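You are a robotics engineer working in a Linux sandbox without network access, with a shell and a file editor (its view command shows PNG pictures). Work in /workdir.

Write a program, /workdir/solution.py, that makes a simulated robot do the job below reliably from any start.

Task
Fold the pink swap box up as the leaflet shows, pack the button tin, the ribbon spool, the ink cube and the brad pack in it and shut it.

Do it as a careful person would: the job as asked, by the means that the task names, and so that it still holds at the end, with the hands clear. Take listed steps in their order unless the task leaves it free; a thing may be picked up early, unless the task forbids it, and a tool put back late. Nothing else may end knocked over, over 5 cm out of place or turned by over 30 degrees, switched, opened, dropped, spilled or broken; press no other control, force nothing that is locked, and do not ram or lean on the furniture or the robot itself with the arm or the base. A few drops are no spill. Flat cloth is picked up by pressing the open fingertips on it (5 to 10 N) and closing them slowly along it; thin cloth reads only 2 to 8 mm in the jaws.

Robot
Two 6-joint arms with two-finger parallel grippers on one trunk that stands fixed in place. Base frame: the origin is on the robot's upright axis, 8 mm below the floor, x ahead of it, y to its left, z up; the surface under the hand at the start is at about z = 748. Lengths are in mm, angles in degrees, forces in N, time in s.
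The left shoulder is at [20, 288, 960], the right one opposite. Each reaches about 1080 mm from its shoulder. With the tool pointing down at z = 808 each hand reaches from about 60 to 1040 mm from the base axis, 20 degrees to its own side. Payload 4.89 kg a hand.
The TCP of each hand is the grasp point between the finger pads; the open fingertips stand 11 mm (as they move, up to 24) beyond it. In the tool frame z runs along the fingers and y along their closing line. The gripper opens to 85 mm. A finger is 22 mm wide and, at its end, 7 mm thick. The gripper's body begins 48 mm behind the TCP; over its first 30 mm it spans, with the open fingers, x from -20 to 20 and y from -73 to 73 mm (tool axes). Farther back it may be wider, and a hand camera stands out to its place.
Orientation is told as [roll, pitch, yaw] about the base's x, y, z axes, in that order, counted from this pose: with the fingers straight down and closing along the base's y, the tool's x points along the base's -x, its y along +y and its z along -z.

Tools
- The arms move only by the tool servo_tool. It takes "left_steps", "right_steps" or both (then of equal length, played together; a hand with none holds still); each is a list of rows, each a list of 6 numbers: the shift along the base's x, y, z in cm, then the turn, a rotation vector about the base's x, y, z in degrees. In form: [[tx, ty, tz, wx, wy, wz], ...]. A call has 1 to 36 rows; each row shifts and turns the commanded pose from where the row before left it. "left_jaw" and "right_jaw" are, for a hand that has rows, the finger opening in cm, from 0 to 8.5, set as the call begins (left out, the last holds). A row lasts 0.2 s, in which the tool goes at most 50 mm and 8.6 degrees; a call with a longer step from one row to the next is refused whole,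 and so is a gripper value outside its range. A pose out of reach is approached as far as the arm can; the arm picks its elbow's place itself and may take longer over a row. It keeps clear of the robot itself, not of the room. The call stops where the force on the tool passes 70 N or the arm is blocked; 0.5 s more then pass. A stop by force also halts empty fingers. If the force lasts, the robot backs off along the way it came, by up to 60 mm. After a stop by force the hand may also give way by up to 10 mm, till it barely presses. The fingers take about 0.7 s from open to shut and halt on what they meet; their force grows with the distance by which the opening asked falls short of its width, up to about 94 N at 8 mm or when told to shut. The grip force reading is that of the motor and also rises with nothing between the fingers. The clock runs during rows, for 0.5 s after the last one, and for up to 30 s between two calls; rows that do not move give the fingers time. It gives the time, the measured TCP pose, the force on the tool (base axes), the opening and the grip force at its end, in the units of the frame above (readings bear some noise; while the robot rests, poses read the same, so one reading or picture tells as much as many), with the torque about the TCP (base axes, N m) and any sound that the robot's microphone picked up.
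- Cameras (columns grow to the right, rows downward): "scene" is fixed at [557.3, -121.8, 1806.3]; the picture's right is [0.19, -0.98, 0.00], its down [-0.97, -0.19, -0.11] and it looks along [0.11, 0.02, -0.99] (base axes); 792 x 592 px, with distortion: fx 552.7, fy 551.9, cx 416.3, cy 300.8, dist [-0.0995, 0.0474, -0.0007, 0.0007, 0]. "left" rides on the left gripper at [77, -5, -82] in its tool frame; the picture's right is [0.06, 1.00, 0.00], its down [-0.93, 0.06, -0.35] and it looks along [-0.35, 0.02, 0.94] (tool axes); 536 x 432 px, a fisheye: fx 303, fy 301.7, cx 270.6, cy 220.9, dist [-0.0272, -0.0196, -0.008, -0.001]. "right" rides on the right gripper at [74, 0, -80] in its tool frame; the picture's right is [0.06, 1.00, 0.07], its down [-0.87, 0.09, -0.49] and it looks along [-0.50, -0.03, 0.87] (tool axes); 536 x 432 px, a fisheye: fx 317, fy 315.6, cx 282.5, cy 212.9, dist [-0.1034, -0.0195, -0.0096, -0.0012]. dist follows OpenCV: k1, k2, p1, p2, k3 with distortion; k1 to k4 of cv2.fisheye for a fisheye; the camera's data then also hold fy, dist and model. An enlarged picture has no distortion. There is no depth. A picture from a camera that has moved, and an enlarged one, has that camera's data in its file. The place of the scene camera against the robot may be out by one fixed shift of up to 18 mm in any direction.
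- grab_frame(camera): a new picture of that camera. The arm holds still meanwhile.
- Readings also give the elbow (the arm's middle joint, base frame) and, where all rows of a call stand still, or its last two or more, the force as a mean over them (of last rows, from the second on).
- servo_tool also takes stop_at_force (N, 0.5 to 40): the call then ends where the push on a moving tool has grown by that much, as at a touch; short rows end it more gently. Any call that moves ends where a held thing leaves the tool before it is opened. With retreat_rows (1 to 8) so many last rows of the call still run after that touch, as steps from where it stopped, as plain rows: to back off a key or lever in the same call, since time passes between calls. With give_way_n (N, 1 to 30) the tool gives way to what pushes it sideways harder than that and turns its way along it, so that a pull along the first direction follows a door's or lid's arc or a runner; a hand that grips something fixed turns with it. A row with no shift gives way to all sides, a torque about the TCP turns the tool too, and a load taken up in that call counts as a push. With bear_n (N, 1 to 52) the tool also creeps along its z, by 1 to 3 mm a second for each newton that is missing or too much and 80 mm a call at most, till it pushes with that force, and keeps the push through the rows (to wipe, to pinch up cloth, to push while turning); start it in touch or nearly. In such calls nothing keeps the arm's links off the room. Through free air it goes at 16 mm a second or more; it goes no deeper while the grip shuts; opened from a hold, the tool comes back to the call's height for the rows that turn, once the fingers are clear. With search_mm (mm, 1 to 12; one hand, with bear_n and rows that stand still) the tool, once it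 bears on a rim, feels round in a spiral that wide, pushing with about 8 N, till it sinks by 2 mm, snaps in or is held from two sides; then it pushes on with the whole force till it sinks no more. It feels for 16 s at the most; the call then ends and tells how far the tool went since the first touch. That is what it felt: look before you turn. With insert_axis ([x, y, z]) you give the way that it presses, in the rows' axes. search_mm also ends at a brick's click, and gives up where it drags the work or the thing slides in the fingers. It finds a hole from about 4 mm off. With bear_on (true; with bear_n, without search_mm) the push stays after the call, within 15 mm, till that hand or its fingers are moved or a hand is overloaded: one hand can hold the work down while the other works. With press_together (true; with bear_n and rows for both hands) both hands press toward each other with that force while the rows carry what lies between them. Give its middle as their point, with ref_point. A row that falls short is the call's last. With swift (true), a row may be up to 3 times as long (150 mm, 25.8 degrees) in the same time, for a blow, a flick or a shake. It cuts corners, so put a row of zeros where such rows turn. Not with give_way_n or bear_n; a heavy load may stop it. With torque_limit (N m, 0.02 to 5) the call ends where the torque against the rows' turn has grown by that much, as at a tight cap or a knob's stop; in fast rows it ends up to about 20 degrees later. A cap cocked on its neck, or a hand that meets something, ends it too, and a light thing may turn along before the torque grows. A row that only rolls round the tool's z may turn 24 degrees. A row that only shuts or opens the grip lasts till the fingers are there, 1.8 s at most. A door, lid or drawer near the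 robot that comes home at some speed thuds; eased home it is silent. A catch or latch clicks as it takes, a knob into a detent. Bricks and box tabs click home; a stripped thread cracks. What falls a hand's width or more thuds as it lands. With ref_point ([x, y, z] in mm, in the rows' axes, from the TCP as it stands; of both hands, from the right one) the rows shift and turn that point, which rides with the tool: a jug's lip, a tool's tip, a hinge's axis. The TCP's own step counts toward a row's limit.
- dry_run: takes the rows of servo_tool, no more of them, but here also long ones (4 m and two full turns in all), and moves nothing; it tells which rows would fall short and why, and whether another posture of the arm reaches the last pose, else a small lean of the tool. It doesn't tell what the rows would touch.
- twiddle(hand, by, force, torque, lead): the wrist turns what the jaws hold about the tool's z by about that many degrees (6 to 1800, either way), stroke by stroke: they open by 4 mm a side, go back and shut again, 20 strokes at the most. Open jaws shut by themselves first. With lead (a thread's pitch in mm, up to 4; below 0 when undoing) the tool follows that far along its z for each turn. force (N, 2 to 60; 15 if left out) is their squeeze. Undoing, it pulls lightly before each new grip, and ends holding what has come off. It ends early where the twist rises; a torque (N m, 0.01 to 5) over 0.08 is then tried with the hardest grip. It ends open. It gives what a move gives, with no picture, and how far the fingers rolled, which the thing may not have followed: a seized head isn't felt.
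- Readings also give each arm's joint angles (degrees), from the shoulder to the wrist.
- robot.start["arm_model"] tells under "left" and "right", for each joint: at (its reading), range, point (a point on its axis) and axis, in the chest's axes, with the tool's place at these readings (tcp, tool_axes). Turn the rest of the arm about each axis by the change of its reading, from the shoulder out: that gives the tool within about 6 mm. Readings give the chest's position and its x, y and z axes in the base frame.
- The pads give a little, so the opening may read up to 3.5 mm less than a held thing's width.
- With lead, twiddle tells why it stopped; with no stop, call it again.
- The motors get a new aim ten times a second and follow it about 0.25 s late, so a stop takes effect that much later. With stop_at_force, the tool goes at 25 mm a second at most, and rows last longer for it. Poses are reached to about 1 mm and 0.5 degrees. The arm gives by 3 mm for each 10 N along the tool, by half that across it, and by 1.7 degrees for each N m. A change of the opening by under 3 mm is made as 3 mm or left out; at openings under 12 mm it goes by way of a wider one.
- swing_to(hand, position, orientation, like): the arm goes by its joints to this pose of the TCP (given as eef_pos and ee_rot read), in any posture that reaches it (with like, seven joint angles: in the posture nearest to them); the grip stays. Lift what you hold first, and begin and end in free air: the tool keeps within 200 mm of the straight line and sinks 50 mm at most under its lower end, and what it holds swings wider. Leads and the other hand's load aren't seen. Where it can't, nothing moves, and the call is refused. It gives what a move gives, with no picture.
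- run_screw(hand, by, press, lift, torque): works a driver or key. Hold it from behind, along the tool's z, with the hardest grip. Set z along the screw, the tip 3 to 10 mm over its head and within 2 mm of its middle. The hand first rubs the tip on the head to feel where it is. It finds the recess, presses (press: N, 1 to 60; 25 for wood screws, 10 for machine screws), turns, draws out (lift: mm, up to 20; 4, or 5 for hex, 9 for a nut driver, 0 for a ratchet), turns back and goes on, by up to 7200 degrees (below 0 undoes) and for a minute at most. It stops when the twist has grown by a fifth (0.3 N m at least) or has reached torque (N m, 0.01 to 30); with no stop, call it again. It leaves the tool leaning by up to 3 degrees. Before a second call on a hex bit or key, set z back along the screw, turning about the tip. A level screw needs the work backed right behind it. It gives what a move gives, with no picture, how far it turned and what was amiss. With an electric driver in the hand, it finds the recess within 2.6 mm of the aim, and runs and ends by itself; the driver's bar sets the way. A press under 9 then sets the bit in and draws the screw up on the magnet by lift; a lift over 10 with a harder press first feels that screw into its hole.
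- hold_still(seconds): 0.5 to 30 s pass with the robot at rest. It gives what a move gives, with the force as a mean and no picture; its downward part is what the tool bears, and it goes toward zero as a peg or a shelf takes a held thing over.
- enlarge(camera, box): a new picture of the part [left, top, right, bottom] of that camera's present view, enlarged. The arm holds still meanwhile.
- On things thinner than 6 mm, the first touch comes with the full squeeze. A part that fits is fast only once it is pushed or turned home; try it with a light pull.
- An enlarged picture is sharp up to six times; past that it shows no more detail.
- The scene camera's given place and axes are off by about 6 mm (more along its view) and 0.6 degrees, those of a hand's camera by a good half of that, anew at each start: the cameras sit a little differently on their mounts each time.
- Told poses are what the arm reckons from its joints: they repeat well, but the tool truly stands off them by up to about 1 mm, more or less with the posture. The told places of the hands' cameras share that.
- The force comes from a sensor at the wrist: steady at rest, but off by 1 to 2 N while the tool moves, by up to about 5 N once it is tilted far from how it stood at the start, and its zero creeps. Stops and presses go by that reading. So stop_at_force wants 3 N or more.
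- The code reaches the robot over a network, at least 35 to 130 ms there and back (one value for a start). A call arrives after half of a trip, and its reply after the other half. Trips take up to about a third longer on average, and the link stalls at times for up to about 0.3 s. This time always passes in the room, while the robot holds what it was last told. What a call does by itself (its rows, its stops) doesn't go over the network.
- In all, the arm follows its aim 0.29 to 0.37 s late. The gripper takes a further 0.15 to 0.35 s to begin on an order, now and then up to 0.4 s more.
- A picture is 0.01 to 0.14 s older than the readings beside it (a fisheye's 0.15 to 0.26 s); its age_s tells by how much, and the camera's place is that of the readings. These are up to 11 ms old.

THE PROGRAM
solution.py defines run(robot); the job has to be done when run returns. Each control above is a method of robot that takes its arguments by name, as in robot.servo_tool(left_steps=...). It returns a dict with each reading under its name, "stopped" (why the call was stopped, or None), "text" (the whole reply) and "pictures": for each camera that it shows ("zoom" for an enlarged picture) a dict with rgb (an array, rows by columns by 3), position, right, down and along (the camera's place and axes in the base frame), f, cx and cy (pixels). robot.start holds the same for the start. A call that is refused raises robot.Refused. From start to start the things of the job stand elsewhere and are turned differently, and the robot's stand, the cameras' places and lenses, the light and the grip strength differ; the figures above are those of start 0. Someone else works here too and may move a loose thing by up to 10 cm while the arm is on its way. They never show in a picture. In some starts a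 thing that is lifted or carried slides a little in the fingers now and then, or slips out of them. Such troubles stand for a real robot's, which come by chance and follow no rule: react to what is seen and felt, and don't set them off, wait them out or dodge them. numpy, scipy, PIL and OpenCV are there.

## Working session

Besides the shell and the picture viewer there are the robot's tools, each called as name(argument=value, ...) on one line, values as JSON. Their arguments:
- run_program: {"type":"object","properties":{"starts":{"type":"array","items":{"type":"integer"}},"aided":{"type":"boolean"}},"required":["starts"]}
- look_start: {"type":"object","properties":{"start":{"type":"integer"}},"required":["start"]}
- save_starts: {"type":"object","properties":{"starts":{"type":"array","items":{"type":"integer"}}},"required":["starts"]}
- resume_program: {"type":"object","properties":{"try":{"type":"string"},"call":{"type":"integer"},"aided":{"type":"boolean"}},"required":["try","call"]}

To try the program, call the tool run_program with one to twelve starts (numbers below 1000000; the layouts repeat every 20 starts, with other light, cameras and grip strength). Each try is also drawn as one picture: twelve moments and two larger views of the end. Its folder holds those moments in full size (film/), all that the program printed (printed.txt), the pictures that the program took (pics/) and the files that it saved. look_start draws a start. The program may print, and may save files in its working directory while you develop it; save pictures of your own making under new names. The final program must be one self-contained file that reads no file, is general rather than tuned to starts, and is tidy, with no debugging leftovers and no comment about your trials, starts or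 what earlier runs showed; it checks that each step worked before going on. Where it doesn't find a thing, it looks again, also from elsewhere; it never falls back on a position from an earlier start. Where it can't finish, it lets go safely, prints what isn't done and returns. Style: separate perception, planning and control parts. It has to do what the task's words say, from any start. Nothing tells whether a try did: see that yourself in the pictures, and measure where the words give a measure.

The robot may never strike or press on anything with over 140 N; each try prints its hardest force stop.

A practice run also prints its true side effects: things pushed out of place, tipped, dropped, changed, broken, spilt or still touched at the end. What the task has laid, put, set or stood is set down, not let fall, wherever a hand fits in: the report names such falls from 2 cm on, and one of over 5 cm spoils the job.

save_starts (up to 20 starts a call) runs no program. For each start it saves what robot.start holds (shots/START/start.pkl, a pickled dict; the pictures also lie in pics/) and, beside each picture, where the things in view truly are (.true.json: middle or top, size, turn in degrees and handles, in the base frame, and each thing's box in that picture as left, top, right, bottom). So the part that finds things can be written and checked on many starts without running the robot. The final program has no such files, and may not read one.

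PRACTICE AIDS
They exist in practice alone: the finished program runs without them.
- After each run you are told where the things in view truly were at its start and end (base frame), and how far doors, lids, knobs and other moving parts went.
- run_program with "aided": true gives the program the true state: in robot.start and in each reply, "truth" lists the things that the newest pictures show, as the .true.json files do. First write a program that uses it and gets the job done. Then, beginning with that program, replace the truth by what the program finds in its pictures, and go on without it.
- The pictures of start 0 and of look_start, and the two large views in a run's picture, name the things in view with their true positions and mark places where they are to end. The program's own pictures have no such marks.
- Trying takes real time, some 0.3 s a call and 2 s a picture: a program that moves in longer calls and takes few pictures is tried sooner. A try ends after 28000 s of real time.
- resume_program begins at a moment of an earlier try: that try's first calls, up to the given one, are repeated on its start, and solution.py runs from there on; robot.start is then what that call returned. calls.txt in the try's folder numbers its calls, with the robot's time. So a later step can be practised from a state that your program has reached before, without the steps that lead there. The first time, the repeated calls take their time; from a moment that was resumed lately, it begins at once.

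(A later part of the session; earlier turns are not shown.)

```bash
cd /workdir && cat p.sh q.sh rs.sh mk.sh && W=600 ./p.sh 102 | head -150
```

```text
#!/bin/bash
d=$(ls -d /workdir/runs/*_start$1 | sort -V | tail -1); echo $d; grep -v '^ *$' $d/log.txt | sed 's/  */ /g;s/\[ /[/g' | cut -c1-${W:-400}
#!/bin/bash
# condensed logs: only steps with retries / stops, plus key numbers
for s in "$@"; do d=$(ls -d /workdir/runs/*_start$s | sort -V | tail -1); python3 - $d <<'P'
import sys,re
d=sys.argv[1];t=re.sub(r' +',' ',open(d+'/log.txt').read()).replace('[ ','[');S=t.split('\n#')[1:]
print('==',d.split('/')[-1],open(d+'/printed.txt').read().strip()[:90])
head=lambda s:s.split(' t=')[0].strip()
for i,s in enumerate(S):
    nxt=head(S[i+1]) if i+1<len(S) else ''
    retry=re.fullmatch(r'(raise_side \d|(?!raise_side)[a-z_ ]+) \d',nxt)
    odd=retry or 'BLOCKED' in s or 'None' in s or re.search(r'STOP@\d+ (?!.*left the tool)',s) or re.search(r'moved \[[^\]]*\d\d\.',s)
    if odd: print('#'+re.sub(r'\s*\n\s*',' ¶ ',s)[:900])
A=[float(x) for x in re.findall(r'\n L\d+[^\n]*? (0\.\d\d|1\.00) ',t)];G=[float(x) for x in re.findall(r' gl \S+ (\d\.\d\d)',t)]
print('  looks min',min(A,default=0),'glance min',min(G,default=0),'| squeezes',t.count(':squeeze'),'rocks',t.count('clasp+rock'),'| wings',re.findall(r'dwell \S+ \S+[^\n]*?([lr]w=1\d\d)',t),'| end',re.findall(r'\n L\d+([^\n]*)',t)[-1])
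P
done
#!/bin/bash
# rs.sh statefile FIX < main
cd /workdir; ./mk.sh dev ${2:-0}; echo "SAVED='$(base64 -w0 runs/$1.pkl)'" >> solution.py; cat dev/res.py - >> solution.py; python3 -m py_compile solution.py
#!/bin/bash
# mk.sh            -> clean solution ; mk.sh dev [FIX] [UNTIL] -> with logging
cd /workdir; cat src/*.py > solution.py
if [ "$1" = dev ]; then cat dev/aid.py dev/wrap.py >> solution.py; echo "FIX=${2:-0};UNTIL='$3'" >> solution.py; fi
python3 -m py_compile solution.py
/workdir/runs/104_start102
# get_ready t=0 c0 press l 17N I1 bra None I2 ink None I3 bra [6.3 -4.6 0.9] I4 ink [5. -4.9 -21. ] I5 rib [3.3 -0.6] I6 but [5.3 -3.6]
 L7 0.96 
# raise_side 0 t=25 c23 gl 0.6 0.92 stage 37 press r 32N brace [-1 -1 0] feel 0.0mm 4.7N feel 0.0mm 8.5N dwell 12N 35N ls=159 lfe=-73 lbe=-73 l: [0 0 0] 
 L8 0.96 ls=94 lfe=-42 lbe=-40
# raise_side 1 t=63 c43 gl 0.8 0.92 stage 35 press l 29N brace [-1 1 1] feel 0.0mm 3.1N feel -1.1mm 10.2N dwell 37N 10N rs=158 rbe=-71 rfe=-71 r: [0 0 0] 
 L9 0.94 rs=93 rfe=-40 rbe=-38
# fold_ear left front ear t=100 c63 gl 1.2 0.86 stage 37 press r 34N dwell 2N 34N lfe=149 ls=83 l: [0 0 0] 
 L10 0.96 ls=84 lfe=89
# fold_ear left back ear t=133 c77 gl 1.3 0.75 stage 39 press r 32N dwell 2N 32N lbe=152 l: [0 0 0] 
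 L11 0.96 lbe=88
# fold_ear right front ear t=167 c91 gl 1.4 0.94 stage 39 press l 29N dwell 29N 1N rfe=150 rs=84 r: [0 0 0] 
 L12 0.95 rs=83 rfe=89
# fold_ear right back ear t=199 c104 gl 0.8 0.93 stage 39 press r 36N dwell 1N 36N rbe=149 l: [0 0 0] 
 L13 0.95 rbe=87
# square_side left side t=230 c118 gl 1.4 0.88 stage 38 press r 33N dwell 8N 32N ls=92 l: [-1 0 0] 
 L14 0.92 ls=92
# square_side right side t=251 c132 gl 0.8 0.96 stage 37 press l 32N dwell 36N 17N rs=92 r: [0 0 0] 
 L15 0.94 rs=92
# raise_front t=271 c146 gl 0.3 0.94 stage 33 press l 35N brace [-1 0 -2] feel 0.0mm 2.9N feel -3.9mm 3.8N dwell 34N 5N iw=14 wt=70 fw=90 r: [0 0 0] 
 L16 0.94 fw=49 wt=42(+5) ls=90 lfe=91(+4)
# lock_front t=304 c166 gl 1.3 0.80 stage 21 press l 20N r:near+roll+turn [0 1 2] t0 fw=88 wt=97 iw=32 r:clasp+rock [2 3 11] t0 fw=89 wt=97 iw=62 r:clasp+rock [0 2 8] t0 fw=89 wt=91 iw=70 r:clasp+rock [1 0 5] t0 fw=90 wt=70 iw=107 r:squeeze [0 0 5] t0 fw=90 wt=71 iw=109 press l 30N r:ease [0 0 0] t0 fw=90 wt=93 iw=87 : click, click r:open+leave [0 2 1] t0 fw=90 wt=94 iw=86 
 L17 moved [5. -1. -0.] 0.92 fw=89 wt=98(+4) iw=91(+5) lfe=78(-11) rfe=83(-7)
# raise_back t=349 c192 gl 1.0 0.85 stage 38 press r 32N brace [-1 -1 -1] feel 0.0mm 2.1N feel -4.0mm 8.7N dwell 1N 35N iw=86 wt=94 bw=47 l: [0 0 0] 
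 L18 0.92 wt=90 iw=90(+4) bw=18 l=25 f=3 rs=90 lfe=90 rfe=90
# shape_lid t=383 c212 spin l lw 38 45 spin l rw 36 -105 spin l f 35 -15 gl 0.8 0.93 stage 39 press r 34N l: [0 0 1] tow -2.0mm -5N grip 16N dwell 5N 35N f=-3 iw=86 wt=94 l=12 bw=82
 L19 0.86 bw=55 l=34 f=1 lw=-2
 spin l lw 38 45 l: [1 0 0] r:near+bend [-3 6 -3] t6 bw=48 l=39 f=3 lbe=89 rbe=88 SPRING ! l: [1 0 0] BLOCKED stopped in row 12 (right hand): the force on the tool changed by as much as was asked; the commanded pose now lies on the row's line, as far along as the tool got
 L20 moved [21. -9. 4.] 0.88 bw=31 l=22 lw=35
# shape_lid 1 t=465 c251 spin l lw 39 0 spin l rw 35 -150 spin l f 35 0 gl 1.5 0.84 stage 39 press r 32N l: [2 0 1] tow 0.1mm -3N grip 16N dwell 3N 31N f=-2 iw=86 wt=94 l=13 bw=80
 L21 0.82 iw=90(+4) bw=59 l=32 f=-4(-4) lw=3(-31) rw=-7(-7)
 spin l lw 39 0 l: [0 0 0] dwell 3N 3N lw=162 wt=94 iw=86 r:near+bend [-1 1 -3] t1 bw=55 l=35 f=0 lbe=89 rbe=88 dwell 1N 5N lw=95 wt=94 iw=86 r:leave [1 4 -2] t1 bw=56 l=34 f=0 lbe=89 rbe=88 SPRING 3.9
 L22 0.83 iw=90(+4) f=-5(-5) lw=91(-4) rw=-6(-6)
 spin l rw 35 -150 l: [0 0 0] dwell 7N 6N f=5 rw=3 lw=95 bw=52 wt=94 r:near+bend [3 4 -4] t3 bw=52 l=32 f=5 lbe=89 rbe=88 dwell 1N 4N lw=95 wt=94 r:leave [-1 -3 -2] t1 bw=55 l=35 f=1 lbe=88 rbe=88 SPRING 8.0
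 L23 moved [5. 10. -1.] 0.80 iw=90(+4) f=-4(-5) lw=97 rw=-2(-4)
 spin l rw 39 0 l: [0 0 0] r:near+bend [2 1 -3] t8 bw=48 l=40 f=2 lbe=88 rbe=88 SPRING !
 STOP@304 None ['left hand out of reach, approached as far as the arm can: row 2 (row 2: joint 3 at its end (1 is at the shoulder); short by 9.0 mm and 0.0 degrees)']
 l: [0 -1 0] BLOCKED a pose was out of reach
 STOP@306 None ['left hand out of reach, approached as far as the arm can: row 1 (row 1: joint 3 at its end (1 is at the shoulder); short by 12.0 mm and 0.0 degrees)']
 L24 moved [-102. 88. 12.] 0.94 iw=90(+4) bw=38 l=25 f=3 lw=95 rw=35
# shape_lid 2 t=600 c310 spin l rw 38 -15 [60. -60.] spin l f 32 75 [60. -60.] gl 0.4 0.83 stage 38 press r 33N l: [0 0 0] tow -0.2mm -6N grip 15N dwell 7N 33N f=-3 l=12 iw=86 wt=94 bw=81 rw=36
 L25 0.86 iw=90(+4) bw=58 l=32 f=-1 rw=24(-12)
 spin l rw 38 0 [60. -60.] l: [1 0 0] dwell 3N 4N rw=87 lw=95 wt=94 iw=86 r:near+bend [2 -2 -2] t1 bw=54 l=36 f=0 lbe=89 rbe=88 dwell 1N 3N rw=46 lw=95 wt=94 iw=86 r:leave [-2 -1 -2] t0 bw=53 l=36 f=0 lbe=89 rbe=88 SPRING 3.9
 L26 moved [10. 34. -0.] 0.89 iw=90(+4) bw=54 l=35 f=1 rw=46
 spin l f 15 75 l: [1 1 0] 
 L27 0.77 iw=90(+4) f=-2 lw=93 rw=87(+41)
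 press r 32N dwell 5N 32N f=113 iw=86 wt=94 l=30 rw=46 l: [0 1 0] 
 L28 0.89 iw=90(+4) bw=11 l=24 f=60 lw=95 rw=46
# pack button tin t=720 c360 I29 but [0.3 3.4] lower False 0.1mm g47.5/2N g47.5/4N g47.5/6N g47.5/19N g47.5/19N gl 0.2 0.88 g47.5/19N lower True 5.0mm r:leave [1 0 0] I30 but [-1.2 2.3]
# pack ribbon spool t=778 c392 I31 rib [2.3 1.4] lower False -0.4mm g40.3/2N g40.3/5N g40.3/19N g40.3/19N gl 0.3 0.88 g40.3/19N lower True 12.1mm r:leave [1 0 1] I32 rib [1.4 1.5]
# pack ink cube t=841 c432 I33 ink [4. 3.4 0. ] I34 ink [2.4 4.7 -0.2] lower False -0.8mm g31.7/2N g31.7/4N g31.7/19N g31.7/19N
 STOP@469 stopped in row 13 (right hand): the held thing left the tool; the commanded pose is now the measured one []
 gl 0.2 0.89 g27.4/0N BLOCKED the thing slipped out of the fingers
 L35 0.89 iw=90(+4)
# pack ink cube 1 t=909 c478 I36 ink None I37 ink None I38 ink [0.2 2.9 1.8] I39 ink [-0. 2.8 1.3] lower False 0.6mm g31.7/2N g31.7/4N g31.7/19N g31.7/19N gl 0.3 0.91 g31.7/19N lower True 11.4mm r:leave [0 0 1] I40 ink [3.3 3. -0.3]
# pack brad pack t=976 c523 I41 bra [0.4 3.7 -0.5] I42 bra [0.6 3.8 -0.2] lower False 0.0mm g33.8/2N g33.8/8N g33.8/12N g33.8/12N gl 0.1 0.90 g33.8/11N lower True 4.4mm r:leave [0 0 0] I43 bra [2.1 2. 0.8]
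# shut t=1025 c558 
 L44 0.89 iw=90(+4)
 gl 1.3 0.78 stage 15 l:near+raise [-1 2 3] t0 bw=6 l=67 f=66 l:dive [-1 -1 1] t0 bw=30 l=45 lbe=88 rbe=87 l:stand+spread to 28+spread to 57+spread to 85+swing [-1 1 1] t0 bw=88 l=63 f=64 lbe=90 rbe=90 r:off [-1 0 -1] t0 bw=88 l=63 f=64 lbe=90 rbe=90 r:bend [0 -4 1] t0 bw=86 l=65 f=108 lbe=89 rbe=90 r:away [-1 0 -1] t0 bw=87 l=81 f=93 lbe=89 rbe=90 l:down [1 0 2] t0 bw=87 l=91 f=88 lbe=90 rbe=89 r:press [0 0 4] t0 bw=87 l=93 f=87 lbe=90 rbe=89 l:leave [0 0 0] t0 l=93 f=87 r:leave [-1 0 -2] t0 bw=87 l=86 f=91 lbe=89 rbe=89 dwell 1N 3N wt=93 f=91 iw=86 bw=87 l=86 rw=-8
 L45 0.68 iw=90(+4) bw=85 l=95(+9) f=60(-31) rw=47(+55)
# shut 1 t=1073 c587 
 L46 0.73 iw=90(+4) l=89 f=60(-31) rw=47(+55)
 gl 1.9 0.76 stage 36 l:near [1 3 0] t0 bw=87 l=86 f=91 lbe=89 rbe=89 r:off [-1 1 -2] t0 bw=87 l=84 f=92 lbe=89 rbe=89 l:down [0 1 3] t0 bw=87 l=91 f=88 lbe=90 rbe=89 r:press [-1 -1 8] t0 bw=87 l=93 f=87 lbe=90 rbe=89 l:leave [0 -1 -1] t0 bw=87 l=93 f=87 r:leave [-1 0 -2] t0 bw=87 l=87 f=91 lbe=89 rbe=89 dwell 0N 2N wt=93 f=91 iw=86
 L47 0.67 iw=90(+4) l=95(+8) f=60(-31) rw=47(+56)
# shut 2 t=1103 c606 
 L48 0.72 iw=90(+4) l=89 f=60(-31) rw=47(+56)
 gl 2.1 0.76 stage 36 l:near [0 2 0] t0 bw=87 l=86 f=91 lbe=89 rbe=89 r:off [0 0 -2] t0 bw=87 l=86 f=91 lbe=89 rbe=89 l:down [0 0 2] t0 bw=87 l=91 f=88 lbe=90 rbe=89 r:press [-2 -1 6] t0 bw=87 l=93 f=87 lbe=90 rbe=89 l:leave [1 0 0] t0 bw=87 l=93 f=87 r:leave [-1 0 -1] t0 bw=87 l=87 f=91 lbe=89 rbe=89 dwell 1N 2N wt=93 f=91 iw=86
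 L49 0.67 iw=90(+4) l=95(+8) f=60(-30) rw=47(+57)
# shut 3 t=1134 c625 
 L50 0.72 iw=90(+4) l=89 f=60(-30) rw=47(+57)
 gl 2.2 0.80 stage 35 l:near [0 0 0] t0 bw=87 l=87 f=91 lbe=89 rbe=89 r:off [-1 1 -2] t0 bw=87 l=87 f=91 lbe=89 rbe=89 l:down [0 0 2] t0 bw=87 l=92 lbe=90 rbe=89 r:press [-2 -1 7] t0 bw=87 l=93 f=87 lbe=90 rbe=89 l:leave [0 0 -1] t0 bw=87 l=93 f=87 r:leave [-1 0 0] t0 bw=87 l=87 f=91 lbe=89 rbe=89 dwell 1N 1N wt=93 f=91 iw=86 rw=-10
 L51 0.68 iw=90(+4) l=95(+8) f=60(-30) rw=47(+57)
# shut 4 t=1165 c644 
 L52 0.72 iw=90(+4) l=89 f=60(-30) rw=47(+57)
 gl 2.2 0.80 stage 34 l:near [0 1 -1] t0 bw=87 l=87 f=91 lbe=89 rbe=89 r:off [-1 1 -1] t0 bw=87 l=87 f=91 lbe=89 rbe=89 l:down [1 -1 2] t0 bw=87 l=91 f=88 lbe=90 rbe=89 r:press [-1 -1 8] t0 bw=87 l=93 f=87 lbe=90 rbe=89 l:leave [1 -1 -1] t0 bw=87 l=93 f=87 r:leave [0 0 -1] t0 bw=87 l=87 f=91 lbe=89 rbe=89 dwell 0N 1N wt=93 f=91 iw=86 rw=-11
 L53 0.70 iw=90(+4) l=95(+7) f=60(-30) rw=47(+58)
# shut 5 t=1195 c663 
 L54 0.72 iw=90(+4) l=89 f=60(-30) rw=47(+58)
 gl 1.0 0.78 stage 36 l:near [0 1 -1] t0 bw=87 l=87 f=91 lbe=89 rbe=89 r:off [-1 1 -1] t0 bw=87 l=87 f=91 lbe=89 rbe=89 l:down [1 1 1] t0 bw=87 l=92 f=88 lbe=90 rbe=89 r:press [-1 0 6] t0 bw=87 l=93 f=87 lbe=90 rbe=89 l:leave [1 0 0] t0 bw=87 l=93 f=87 r:leave [-1 0 -1] t0 bw=87 l=87 f=91 lbe=89 rbe=89 dwell 1N 1N wt=93 f=91 iw=86 rw=-11
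 L55 0.68 iw=90(+4) l=95(+8) f=60(-30) rw=47(+58)
real 1772.8269901275635
```

```bash
cd /workdir && grep -o "SPRING [0-9.!-]*" runs/104*/log.txt; cat src/60_job.py
```

```text
runs/104_start102/log.txt:SPRING !
runs/104_start102/log.txt:SPRING 3.9
runs/104_start102/log.txt:SPRING 8.0
runs/104_start102/log.txt:SPRING !
runs/104_start102/log.txt:SPRING 3.9
runs/104_start300/log.txt:SPRING 4.2
runs/104_start300/log.txt:SPRING 3.3
runs/104_start303/log.txt:SPRING 3.8
runs/104_start303/log.txt:SPRING 3.8
runs/104_start304/log.txt:SPRING 4.1
runs/104_start304/log.txt:SPRING 4.5
runs/104_start305/log.txt:SPRING 3.7
runs/104_start305/log.txt:SPRING 3.5
runs/104_start306/log.txt:SPRING 3.2
runs/104_start306/log.txt:SPRING 0.8
runs/104_start306/log.txt:SPRING !
runs/104_start306/log.txt:SPRING 3.5
runs/104_start308/log.txt:SPRING 3.6
runs/104_start308/log.txt:SPRING 2.8
runs/104_start309/log.txt:SPRING 4.3
runs/104_start309/log.txt:SPRING 4.6
# ======================================================================================
# The job
# ======================================================================================

WORK_AREA = 650.0, 0.0, 745.0
TRIES = 6
WING_SPRING = 3.5
ANY_FOLD = range(0, 126, 2)
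FRONT_AT_REST = {"front wall": 50.0, "wall top": 38.0}
SPRUNG = {"front wall": range(0, 64, 4), "wall top": range(0, 60, 4)}
LID_SCAN = {"back wall": range(0, 94, 3), "lid": range(-2, 100, 3)}


class Bench:
    """What is known of the things on the table, kept up to date by looking."""

    def __init__(self, rig, planner):
        self.rig, self.planner, self.eyes = rig, planner, Eyes(rig)
        self.box, self.settled = Box(*WORK_AREA, 0.0), {"inner wall"}
        self.leaflet, self.items = None, {}

    @property
    def table(self):
        return self.box.place[2]

    def go(self, goals):
        self.rig.travel(goals, dict.fromkeys(goals, OPEN))

    def park(self, aside=210.0):
        self.go({hand: self.planner.park(hand, self.table, aside) for hand in HANDS})

    def pictures(self, points, margin=45.0, hands=HANDS, back=190.0, height=295.0):
        """Views of some points from the scene camera and from the hands' lookouts."""
        self.go({hand: self.planner.home(hand, self.box.place, back, height) for hand in hands})
        around = (points[::5, None] + circle(margin)).reshape(-1, 3)
        return [self.eyes.grab(camera, around) for camera in ("scene", *hands)]

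    def align(self, box, views, doubt):
        """Fit the flat box and the cameras' mounts; doubt is how far off the table's height may be."""
        self.eyes.learn_colours(box, views)
        return BoxFit(box, views, height=doubt, mounts=self.eyes.mounts).run((20, 14, 8, 5, 3, 3))

    def find_blank(self, doubt, views=()):
        """Search the table for the flat box; new pictures are taken with the arms out of the way."""
        for aside in (320.0, 210.0, ASIDE):
            if not views:
                self.park(aside)
                views = [self.eyes.grab(camera) for camera in self.eyes.mounts]
            self.eyes.mounts.update({camera: np.zeros(6) for camera in self.eyes.mounts})
            scene = [view for view in views if view.camera == "scene"]
            box = self.align(search_box(self.box, scene, 450, range(0, 360, 4)), views, doubt)
            if agreement(box, views) > SURE:
                self.box = box
                return
            views = ()
        raise Trouble("the flat box is not to be seen")

    def calibrate(self, doubt, *yaws):
        """Learn how the cameras sit, from views of the blank; one hand also looks down at each yaw."""
        for _ in range(3):
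            hand, views = self.planner.nearest(self.box.place), self.pictures(self.box.points())
            for yaw in yaws:
                self.go({hand: self.planner.overhead(hand, self.box.place, yaw),
                         OTHER[hand]: self.planner.home(OTHER[hand], self.box.place, 330)})
                views.append(self.eyes.grab(hand))
            box = self.align(self.box, views, doubt)
            if min(agreement(box, [view]) for view in views) > SURE:
                self.box = box
                return
            self.find_blank(doubt)
        raise Trouble("the cameras do not agree on where the box is")

    def look(self, *scans, hands=HANDS, back=190.0):
        """Measure the box anew, from farther off if the first pictures do not show it."""
        extremes = [{name: angles[end] for ranges in scans for name, angles in ranges.items()}
                    for end in (0, -1)]
        points = np.vstack([self.box.folded(folds).points() for folds in ({}, *extremes)])
        for farther, margin in ((0, 45.0), (90, 150.0), (200, 200.0)):
            views = self.pictures(points, margin, hands, back + farther, 295 + farther / 3)
            found = track_box(self.box, views, scans, self.settled)
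            if found:
                self.box = found
                return views
        raise Blocked("the box is not to be seen")

    def glance(self, hands):
        """A last look from where the hands are; gives the small correction that it calls for."""
        views, before = [self.eyes.grab(hand) for hand in hands], self.box.pose
        bent = [name for name, fold in self.box.folds.items() if abs(fold) > 10 and name not in self.settled]
        found = BoxFit(self.box, views, bent).run((5, 3))
        if agreement(found, views) < 0.35 or np.abs(found.place - self.box.place).max() > 5:
            raise Blocked("the box is no longer where it was")
        self.box.place = found.place
        return found.pose @ inverse(before)

    def spot(self, name, view, centre, half):
        """Look for a supply about a place, and note where it is."""
        level = CARD if self.in_box(centre) else BOARD
        item = find_item(view, name, np.array([*centre[:2], self.table + level]), half)
        if item:
            self.items[name] = item
        return item

    def in_box(self, place):
        return bool(on_panel("base", carry(inverse(self.box.pose), place[:3])))

    def packed(self, name):
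        return np.linalg.norm(self.items[name].place - slot(self.box, name)[:3, 3]) < 15

    def haunts(self, name):
        """Where to look for a supply: from where it was to the box, else by the others, else anywhere."""
        if name in self.items:
            last, box = self.items[name].place, self.box.place[:3]
            return (last, 190), ((last + box) / 2, np.linalg.norm(last - box) / 2 + 200)
        if self.items:
            return [(item.place, 190) for item in self.items.values()]
        return [] if SUPPLIES[name].round else [(self.box.place, 600)]

    def survey(self, *names):
        """Find the leaflet and these supplies, from various sides if need be; gives the scene view."""
        for aside in (210.0, ASIDE, 320.0):
            self.park(aside)
            scene = self.eyes.grab("scene")
            if self.leaflet is None:
                self.leaflet = find_leaflet(scene, self.box)
            for view in itertools.chain([scene], map(self.eyes.grab, HANDS)):
                names = [name for name in names
                         if not any(self.spot(name, view, *haunt) for haunt in self.haunts(name))]
                if self.leaflet is not None and not names:
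                    return scene
        raise Trouble("the leaflet or one of the supplies is not to be seen")


class Job:
    def __init__(self, robot):
        self.rig = Rig(robot)
        self.planner = Planner(self.rig.arms)
        self.bench = Bench(self.rig, self.planner)
        self.sides, self.unsure = SIDES, []

    @property
    def box(self):
        return self.bench.box

    def expect(self, folds):
        self.bench.box = self.box.folded({name: folds[name] for name in folds.keys() - self.bench.settled})

    def steps(self):
        """Each step with its name; a step is given its count of earlier tries and tells if it is done."""
        yield "find the box", self.get_ready
        yield "raise one side", functools.partial(self.raise_side, 0)
        yield "raise the other side", functools.partial(self.raise_side, 1)
        for ear in EARS:
            yield f"fold in the {ear}", functools.partial(self.fold_ear, ear)
        for side in SIDES:
            yield f"square the {side}", functools.partial(self.square_side, side)
        yield "raise the front wall", self.raise_front
        yield "lock the front wall over the ears", self.lock_front
        yield "raise the back wall", self.raise_back
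        yield "fold the lid's wings and flap", self.shape_lid
        for name in SUPPLIES:
            yield f"pack the {name}", functools.partial(self.pack, name)
        yield "shut the box", self.shut

    def attempt(self, step):
        reason = "it did not come out right"
        for tries in range(TRIES):
            try:
                if step(tries):
                    return
            except Blocked as hitch:
                reason = str(hitch)
                self.rig.withdraw(self.bench.table)
                self.bench.look(*self.unsure)
        raise Trouble(reason)

    # ---- moves that several steps share

    def feel_table(self):
        """Press a fingertip on the middle of the base; tells how high the table under it lies."""
        hand, spot = self.planner.nearest(self.box.place), carry(self.box.pose, CARD * Z)
        pose = self.planner.overhead(hand, spot, 0, fingertip(0))
        self.rig.travel({hand: above(pose, HOVER), OTHER[hand]: self.planner.home(OTHER[hand], spot, 330)},
                        {hand: 0.0})
        self.rig.press(hand, pose, 16.0)
        height = self.rig.pose(hand)[2, 3] - fingertip(0) - CARD
        self.rig.move({hand: [above(pose, 5), above(pose, HOVER)]})
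        return height

    def make_room(self, edge, *choices):
        """Slide the box, if need be, to where a panel's edge lies free and some routes are in reach."""
        self.slide(self.planner.roomier(self.box, [edge], choices))

    def slide(self, move):
        """Shift the box by a raised side; tells whether that was done."""
        routes = either_way(slide_routes(self.box, move))
        if not (move.any() and routes):
            return False
        homes = {hand: self.planner.home(hand, self.box.place, 330) for hand in HANDS}
        score, hand, route, _ = max((self.planner.beside(self.box, routes, hand, homes[OTHER[hand]])
                                     for hand in HANDS), key=lambda stage: stage.score)
        if score > 0:
            self.bench.go({**homes, hand: route["near"].poses[0]})
            self.rig.follow(hand, corrected(route, self.bench.glance(HANDS)))
            self.bench.box = self.box.moved(*move[:2])
            self.bench.look()
        return score > 0

    def take_places(self, plan):
        """Bring the hands to the stage that plan(box) gives: one to its route, the other over its hold."""
        stage = plan(self.box)
        if stage.score < 0 and self.slide(self.planner.relief(self.box, plan, stage.score)):
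            stage = plan(self.box)
        if stage.score < CRAMPED:
            raise Blocked("the arms have no room for it")
        worker, holder, first = stage.worker, OTHER[stage.worker], next(iter(stage.route.values()))
        self.rig.travel({worker: first.poses[0], holder: hover(stage.hold)},
                        {worker: first.gap, holder: 0.0})
        correction = self.bench.glance(HANDS)
        return stage._replace(route=corrected(stage.route, correction), hold=correction @ stage.hold)

    def pin(self, stage, force=34.0):
        self.rig.press(OTHER[stage.worker], stage.hold, force)

    def release(self, stage):
        self.rig.move({OTHER[stage.worker]: [above(stage.hold, 8), hover(stage.hold)]})

    def work(self, routes, *passing):
        """Run one of routes(box) on the pinned box, which is braced against any push on its edge."""
        stage = self.take_places(lambda box: self.planner.pinned_stage(box, routes, passing))
        self.pin(stage)
        if "slide" in stage.route:
            push, _ = difference(stage.route["land"].poses[0], stage.route["slide"].poses[0])
            self.rig.brace(OTHER[stage.worker], 36.0 * Z + 5.0 * unit(push))
        self.rig.follow(stage.worker, stage.route)
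        self.release(stage)

    def check(self, folds):
        self.expect(folds)
        self.bench.look(*self.unsure)
        return self.box.folds

    # ---- the steps

    def get_ready(self, tries):
        self.bench.find_blank(10.0, [] if tries else list(self.bench.eyes.first.values()))
        self.bench.calibrate(10.0)
        self.box.place[2] = self.feel_table()
        self.bench.calibrate(0.3, -85, 85)
        scene = self.bench.survey(*reversed(SUPPLIES))
        self.bench.look()
        outlines = self.bench.leaflet, find_board(scene, self.box, self.bench.items.values())
        self.planner.furnish(self.box, *outlines, find_table(scene, self.box, outlines))
        self.sides = sorted(SIDES, key=self.handiness, reverse=True)
        return True

    def handiness(self, side):
        """How easily a side can be raised with the box where it is."""
        stage = self.planner.pinned_stage(self.box, lambda box: side_routes(box, side), [{side: 160}])
        move = self.planner.roomier(self.box, [side], [side_routes(self.box, side)])
        return min(stage.score, 20) - np.linalg.norm(move) / 15

    def raise_side(self, index, tries):
        side = self.sides[index]
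        ears = family([side])[1:]
        self.unsure = [{side: ANY_FOLD}] + [{ear: range(-60, 40, 2)} for ear in ears]
        harder = (170, 10.0) if self.box.folds[side] > 60 else ()
        self.make_room(side, side_routes(self.box, side))
        self.work(lambda box: side_routes(box, side, *harder), {side: 90}, {side: 160})
        return self.check({side: 93.0, **dict.fromkeys(ears, -40.0)})[side] > 88

    def fold_ear(self, ear, tries):
        self.unsure = [{ear: ANY_FOLD}]
        bend = 157 + 5 * (self.box.folds[ear] > 60)
        self.work(lambda box: ear_routes(box, ear, bend), *({ear: fold} for fold in (90, 120, bend)))
        return self.check({ear: 89.0, PANELS[ear].parent: 85.0})[ear] > 85 - tries

    def square_side(self, side, tries):
        self.unsure = []
        if self.box.folds[side] < 89:
            self.work(lambda box: side_routes(box, side, 99, 3.0))
            self.check({side: 90.0})
        return self.box.folds[side] > 86.5

    def raise_front(self, tries):
        self.unsure = [SPRUNG]
        raised = self.box.folded(FRONT_AT_REST)
        self.make_room("inner wall", front_raise_routes(self.box), front_lock_routes(raised))
        self.work(front_raise_routes, {"front wall": 90}, {"front wall": 90, "wall top": 80})
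        return self.check(FRONT_AT_REST)["front wall"] > 35

    def lock_front(self, tries):
        if not self.bench.settled and self.box.folds["front wall"] < 65:
            self.bench.look({**SPRUNG, "inner wall": range(0, 72, 8)})
        stage = self.take_places(self.planner.lock_stage)
        self.pin(stage, 23.0)
        self.bench.settled.clear()
        self.unsure = [dict(zip(FRONT, (range(38, 96, 4), range(30, 96, 12), range(0, 100, 8))))]
        worker, helper = stage.worker, OTHER[stage.worker]
        self.rig.follow(worker, stage.route, "near", "roll", "turn")
        try:
            self.seat_tabs(stage)
        finally:
            self.rig.move({helper: [above(self.rig.aims[helper], 15), hover(self.rig.aims[helper])]})
            self.rig.follow(worker, stage.route, "open", "leave")
        locked = dict.fromkeys(FRONT, 90.0)
        if self.check(locked)["front wall"] < 84 or ("click" not in self.rig.heard and tries < 2):
            return False
        self.expect({**locked, **dict.fromkeys(SIDES + EARS[::2], 90.0)})
        self.bench.settled.update(TRAY)
        return True

    def seat_tabs(self, stage):
        """One hand squeezes the doubled wall flat, and eases its grip once the other bears on the top."""
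        worker, helper, press = stage.worker, OTHER[stage.worker], tab_press(self.box, stage.hold)
        self.rig.relax(helper, 5.0)
        for _ in range(3):
            self.rig.follow(worker, stage.route, "clasp", "rock")
            if self.rig.gap(worker) < 4 * CARD:
                break
        else:
            raise Blocked("the tabs wedge on the base")
        self.rig.move({helper: [above(stage.hold, 75), above(press, 20)]})
        for force in (35.0, 41.0, 47.0):
            self.rig.follow(worker, stage.route, "squeeze")
            self.rig.press(helper, press, force)
            self.rig.follow(worker, stage.route, "ease")
            if "click" in self.rig.heard:
                return self.rig.jaws(worker, 16.0, 3)
            self.rig.move({helper: [above(press, 10)]})

    def raise_back(self, tries):
        """An ear that stands out over the wall would hold it down, so it is folded in again first."""
        for ear in EARS[1::2]:
            if self.box.folds[ear] < 85:
                self.fold_ear(ear, tries)
        self.unsure = [{"back wall": range(0, 64, 2), "lid": range(-4, 50, 2)}]
        self.make_room("flap", back_routes(self.box))
        self.work(back_routes, {"back wall": 85, "lid": 15})
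        self.check(LID_AT_REST)
        return self.box.reach("flap")[1] > 60

    def spin(self, hand, panel):
        pose = self.rig.aims[hand]
        score, move, yaw = self.planner.spin(panel, self.box, hand, pose)
        if score < 2 * CRAMPED:
            raise Blocked(f"the arms have no room to fold the {panel}")
        self.rig.follow(hand, {"spin": spin_leg(self.box, pose, yaw, move)})
        self.bench.box = self.box.moved(*move[:2], yaw)

    def shape_lid(self, tries):
        """One hand holds the lid upright and turns the box so that the other can get at each wing."""
        self.unsure = [LID_SCAN] + [{name: ANY_FOLD} for name in (*WINGS, "flap")]
        if self.box.folds["flap"] < 40:
            self.expect({wing: 0.0 for wing in WINGS if self.box.folds[wing] < 80})
            hand = self.take_lid()
            try:
                self.look_past(hand)
                for wing in WINGS:
                    self.fold_wing(hand, wing)
            except Blocked:
                self.rig.withdraw(self.bench.table, [OTHER[hand]])
                self.rig.follow(hand, lid_release_route(self.box, self.rig.aims[hand]))
                raise
            self.fold_flap(hand)
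        folds = self.check({**LID_AT_REST, "flap": 66.0})
        return min(folds[name] for name in (*WINGS, "flap")) >= 40

    def take_lid(self):
        """Pinch the upright lid, and pull the back wall square with it so that its crease is set.

        The wall is then let back to where its springs balance, with its foot just off the table.
        """
        stage = self.take_places(self.planner.lid_stage)
        hand, held, eased = stage.worker, lid_raised(self.box, 90), balanced(self.box)
        self.pin(stage)
        self.rig.follow(hand, stage.route)
        if self.rig.gap(hand) < 1.0:
            raise Blocked("the fingers missed the lid")
        top = self.rig.tow(hand, wall_arc(held, self.rig.aims[hand], 90), 5.0)
        self.rig.wait(4.0)
        back = wall_arc(lid_upright(held, 90), above(top, 3), eased.folds["back wall"])
        self.rig.move({hand: back}, stride=8.0)
        self.release(stage)
        self.bench.box = eased
        return hand

    def look_past(self, hand, *scans):
        """Look with the free hand; the lid stands upright in the other, which tells how the back wall leans.

        From one side it can only be told whether a wing is folded at all.
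        """
        about = {name: round(self.box.folds[name]) for name in UPRIGHT}
        nearby = {name: range(fold - 21, fold + 22, 3) for name, fold in about.items()}
        self.bench.look(nearby, *scans, hands=[OTHER[hand]], back=330)
        out = carry(inverse(self.box.hinge("back wall")), self.rig.pose(hand)[:3, 3])[0]
        wall = np.degrees(np.arccos(np.clip(out / PANELS["back wall"].length, 0, 0.95)))
        self.bench.box = lid_upright(self.box, wall)
        self.expect({wing: 90.0 * (self.box.folds[wing] > 45) for wing in WINGS})

    def fold_wing(self, hand, wing):
        """The robot itself may hide the wing, so it counts as folded only if its spring was felt too."""
        for _ in range(3):
            if self.box.folds[wing]:
                break
            self.spin(hand, wing)
            stage = self.planner.wing_stage(wing, self.box, hand, self.rig.aims[hand])
            if self.sweep_wing(OTHER[hand], stage.route) > WING_SPRING / 2:
                self.expect({wing: 91.0})
                self.look_past(hand, {wing: ANY_FOLD})
            else:
                self.look_past(hand)
        if not self.box.folds[wing]:
            raise Blocked(f"the {wing} does not stay folded")

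    def sweep_wing(self, hand, route):
        """Run a wing's route; gives the force with which the bent wing pushed back."""
        self.rig.travel({hand: route["near"].poses[0]}, {hand: 0.0})
        try:
            self.rig.follow(hand, route, "near", "bend")
            loaded = self.rig.force(hand)
            self.rig.follow(hand, route, "leave")
        except Blocked:
            self.rig.retrace(hand, route["near"].poses + route["bend"].poses)
            raise
        return np.linalg.norm(loaded - self.rig.force(hand))

    def fold_flap(self, hand):
        self.spin(hand, "flap")
        self.look_past(hand)
        stage = self.planner.flap_stage(self.box, hand, self.rig.aims[hand])
        self.rig.travel({OTHER[hand]: hover(stage.hold)}, {OTHER[hand]: 0.0})
        self.pin(stage)
        self.rig.follow(hand, stage.route)
        self.release(stage)

    def pack(self, name, tries):
        self.unsure = []
        self.planner.admit_to_board()
        if tries:
            self.bench.survey(name)
            if self.bench.packed(name):
                return True
        hand, route = self.hover_over(name)
        start, take = route["take"].poses
        self.rig.move({hand: [route["near"].poses[-1], start, start]}, {hand: route["take"].gap})
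        if self.rig.lower(hand, take, 6.0):
            raise Blocked(f"the fingers met something on their way down to the {name}")
        self.rig.grip(hand, SUPPLIES[name].width)
        try:
            self.rig.move({hand: route["carry"].poses})
            self.bench.glance(HANDS)
        except Blocked:
            self.rig.retrace(hand, route["carry"].poses)
            self.rig.set_down(hand, take)
            raise
        self.rig.set_down(hand, *route["put"].poses)
        self.rig.follow(hand, route, "leave")
        self.bench.spot(name, self.bench.eyes.grab(hand), slot(self.box, name)[:3, 3], 40)
        return self.bench.packed(name)

    def peer(self, hand, pose, item):
        self.rig.move({hand: [pose] * 2})
        return self.bench.spot(item.name, self.bench.eyes.grab(hand), item.place, 140)

    def hover_over(self, name):
        """Bring a hand over a supply and look again, till it is seen to lie still."""
        for _ in range(4):
            item = self.bench.items[name]
            others = [other for other in self.bench.items.values() if other is not item]
            score, hand, route, _ = self.planner.fetch(self.box, item, others)
            if score < -25:
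                raise Blocked(f"no hand can get at the {name}")
            self.bench.go({hand: route["near"].poses[0],
                           OTHER[hand]: self.planner.park(OTHER[hand], self.bench.table, ASIDE)})
            high, low = route["near"].poses
            seen = self.peer(hand, low, item) or self.peer(hand, high, item)
            if seen is None:
                raise Blocked(f"the {name} is no longer where it was")
            period = 90 if SUPPLIES[name].width == SUPPLIES[name].length else 180
            twist = (seen.yaw - item.yaw + period / 2) % period - period / 2
            if np.linalg.norm(seen.place - item.place) < 10 and abs(twist) < 12:
                correction = shift(*seen.place) @ turn(Z, twist) @ shift(*-item.place)
                route["carry"].poses[0] = correction @ route["carry"].poses[0]
                return hand, {**route, **corrected({"take": route["take"]}, correction)}
        raise Blocked(f"the {name} does not lie still")

    def shut(self, tries):
        self.unsure = [LID_SCAN]
        self.bench.settled.update((*WINGS, "flap"))
        self.bench.look()
        self.tuck_lid_in()
        self.rig.wait(3.0)
        self.expect({"back wall": 88.0, "lid": 94.0})
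        views = self.bench.look(LID_SCAN)
        folds = self.box.folds
        if folds["back wall"] > 75 and folds["lid"] > 65:
            folds["back wall"] = 88.0
            folds["lid"] = lid_fold(self.box, views)
        return self.box.swing > SHUT

    def tuck_lid_in(self):
        """One hand brings the lid over; the other first backs the box, then leads the flap in."""
        stage = self.take_places(self.planner.shut_stage)
        lid, tuck = stage.route, tuck_route(self.box, stage.hold)
        worker, helper = stage.worker, OTHER[stage.worker]
        self.rig.move({helper: [above(stage.hold, height) for height in (8, 2, -3.5)]})
        self.rig.follow(worker, lid, *itertools.takewhile(lambda name: name != "enter", lid))
        self.rig.follow(helper, tuck, "off")
        if self.box.swing < TUCKED:
            self.rig.follow(helper, tuck, "bend")
            self.rig.play({worker: lid["enter"].poses, helper: tuck["enter"].poses}, stop_at_force=25.0)
            self.rig.follow(helper, tuck, "away")
        self.rig.follow(worker, lid, "down")
        self.rig.follow(helper, tuck, "press")
        self.rig.follow(worker, lid, "leave")
        self.rig.follow(helper, tuck, "leave")


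def run(robot):
    job = Job(robot)
    steps_left = list(job.steps())
    try:
        while steps_left:
            job.attempt(steps_left[0][1])
            steps_left.pop(0)
        print("The box is folded, packed and shut.")
    except (Trouble, Blocked, robot.Refused) as trouble:
        job.rig.withdraw(job.bench.table)
        print(f"Stopped: {trouble}. Not done: " + "; ".join(name for name, _ in steps_left) + ".")
```

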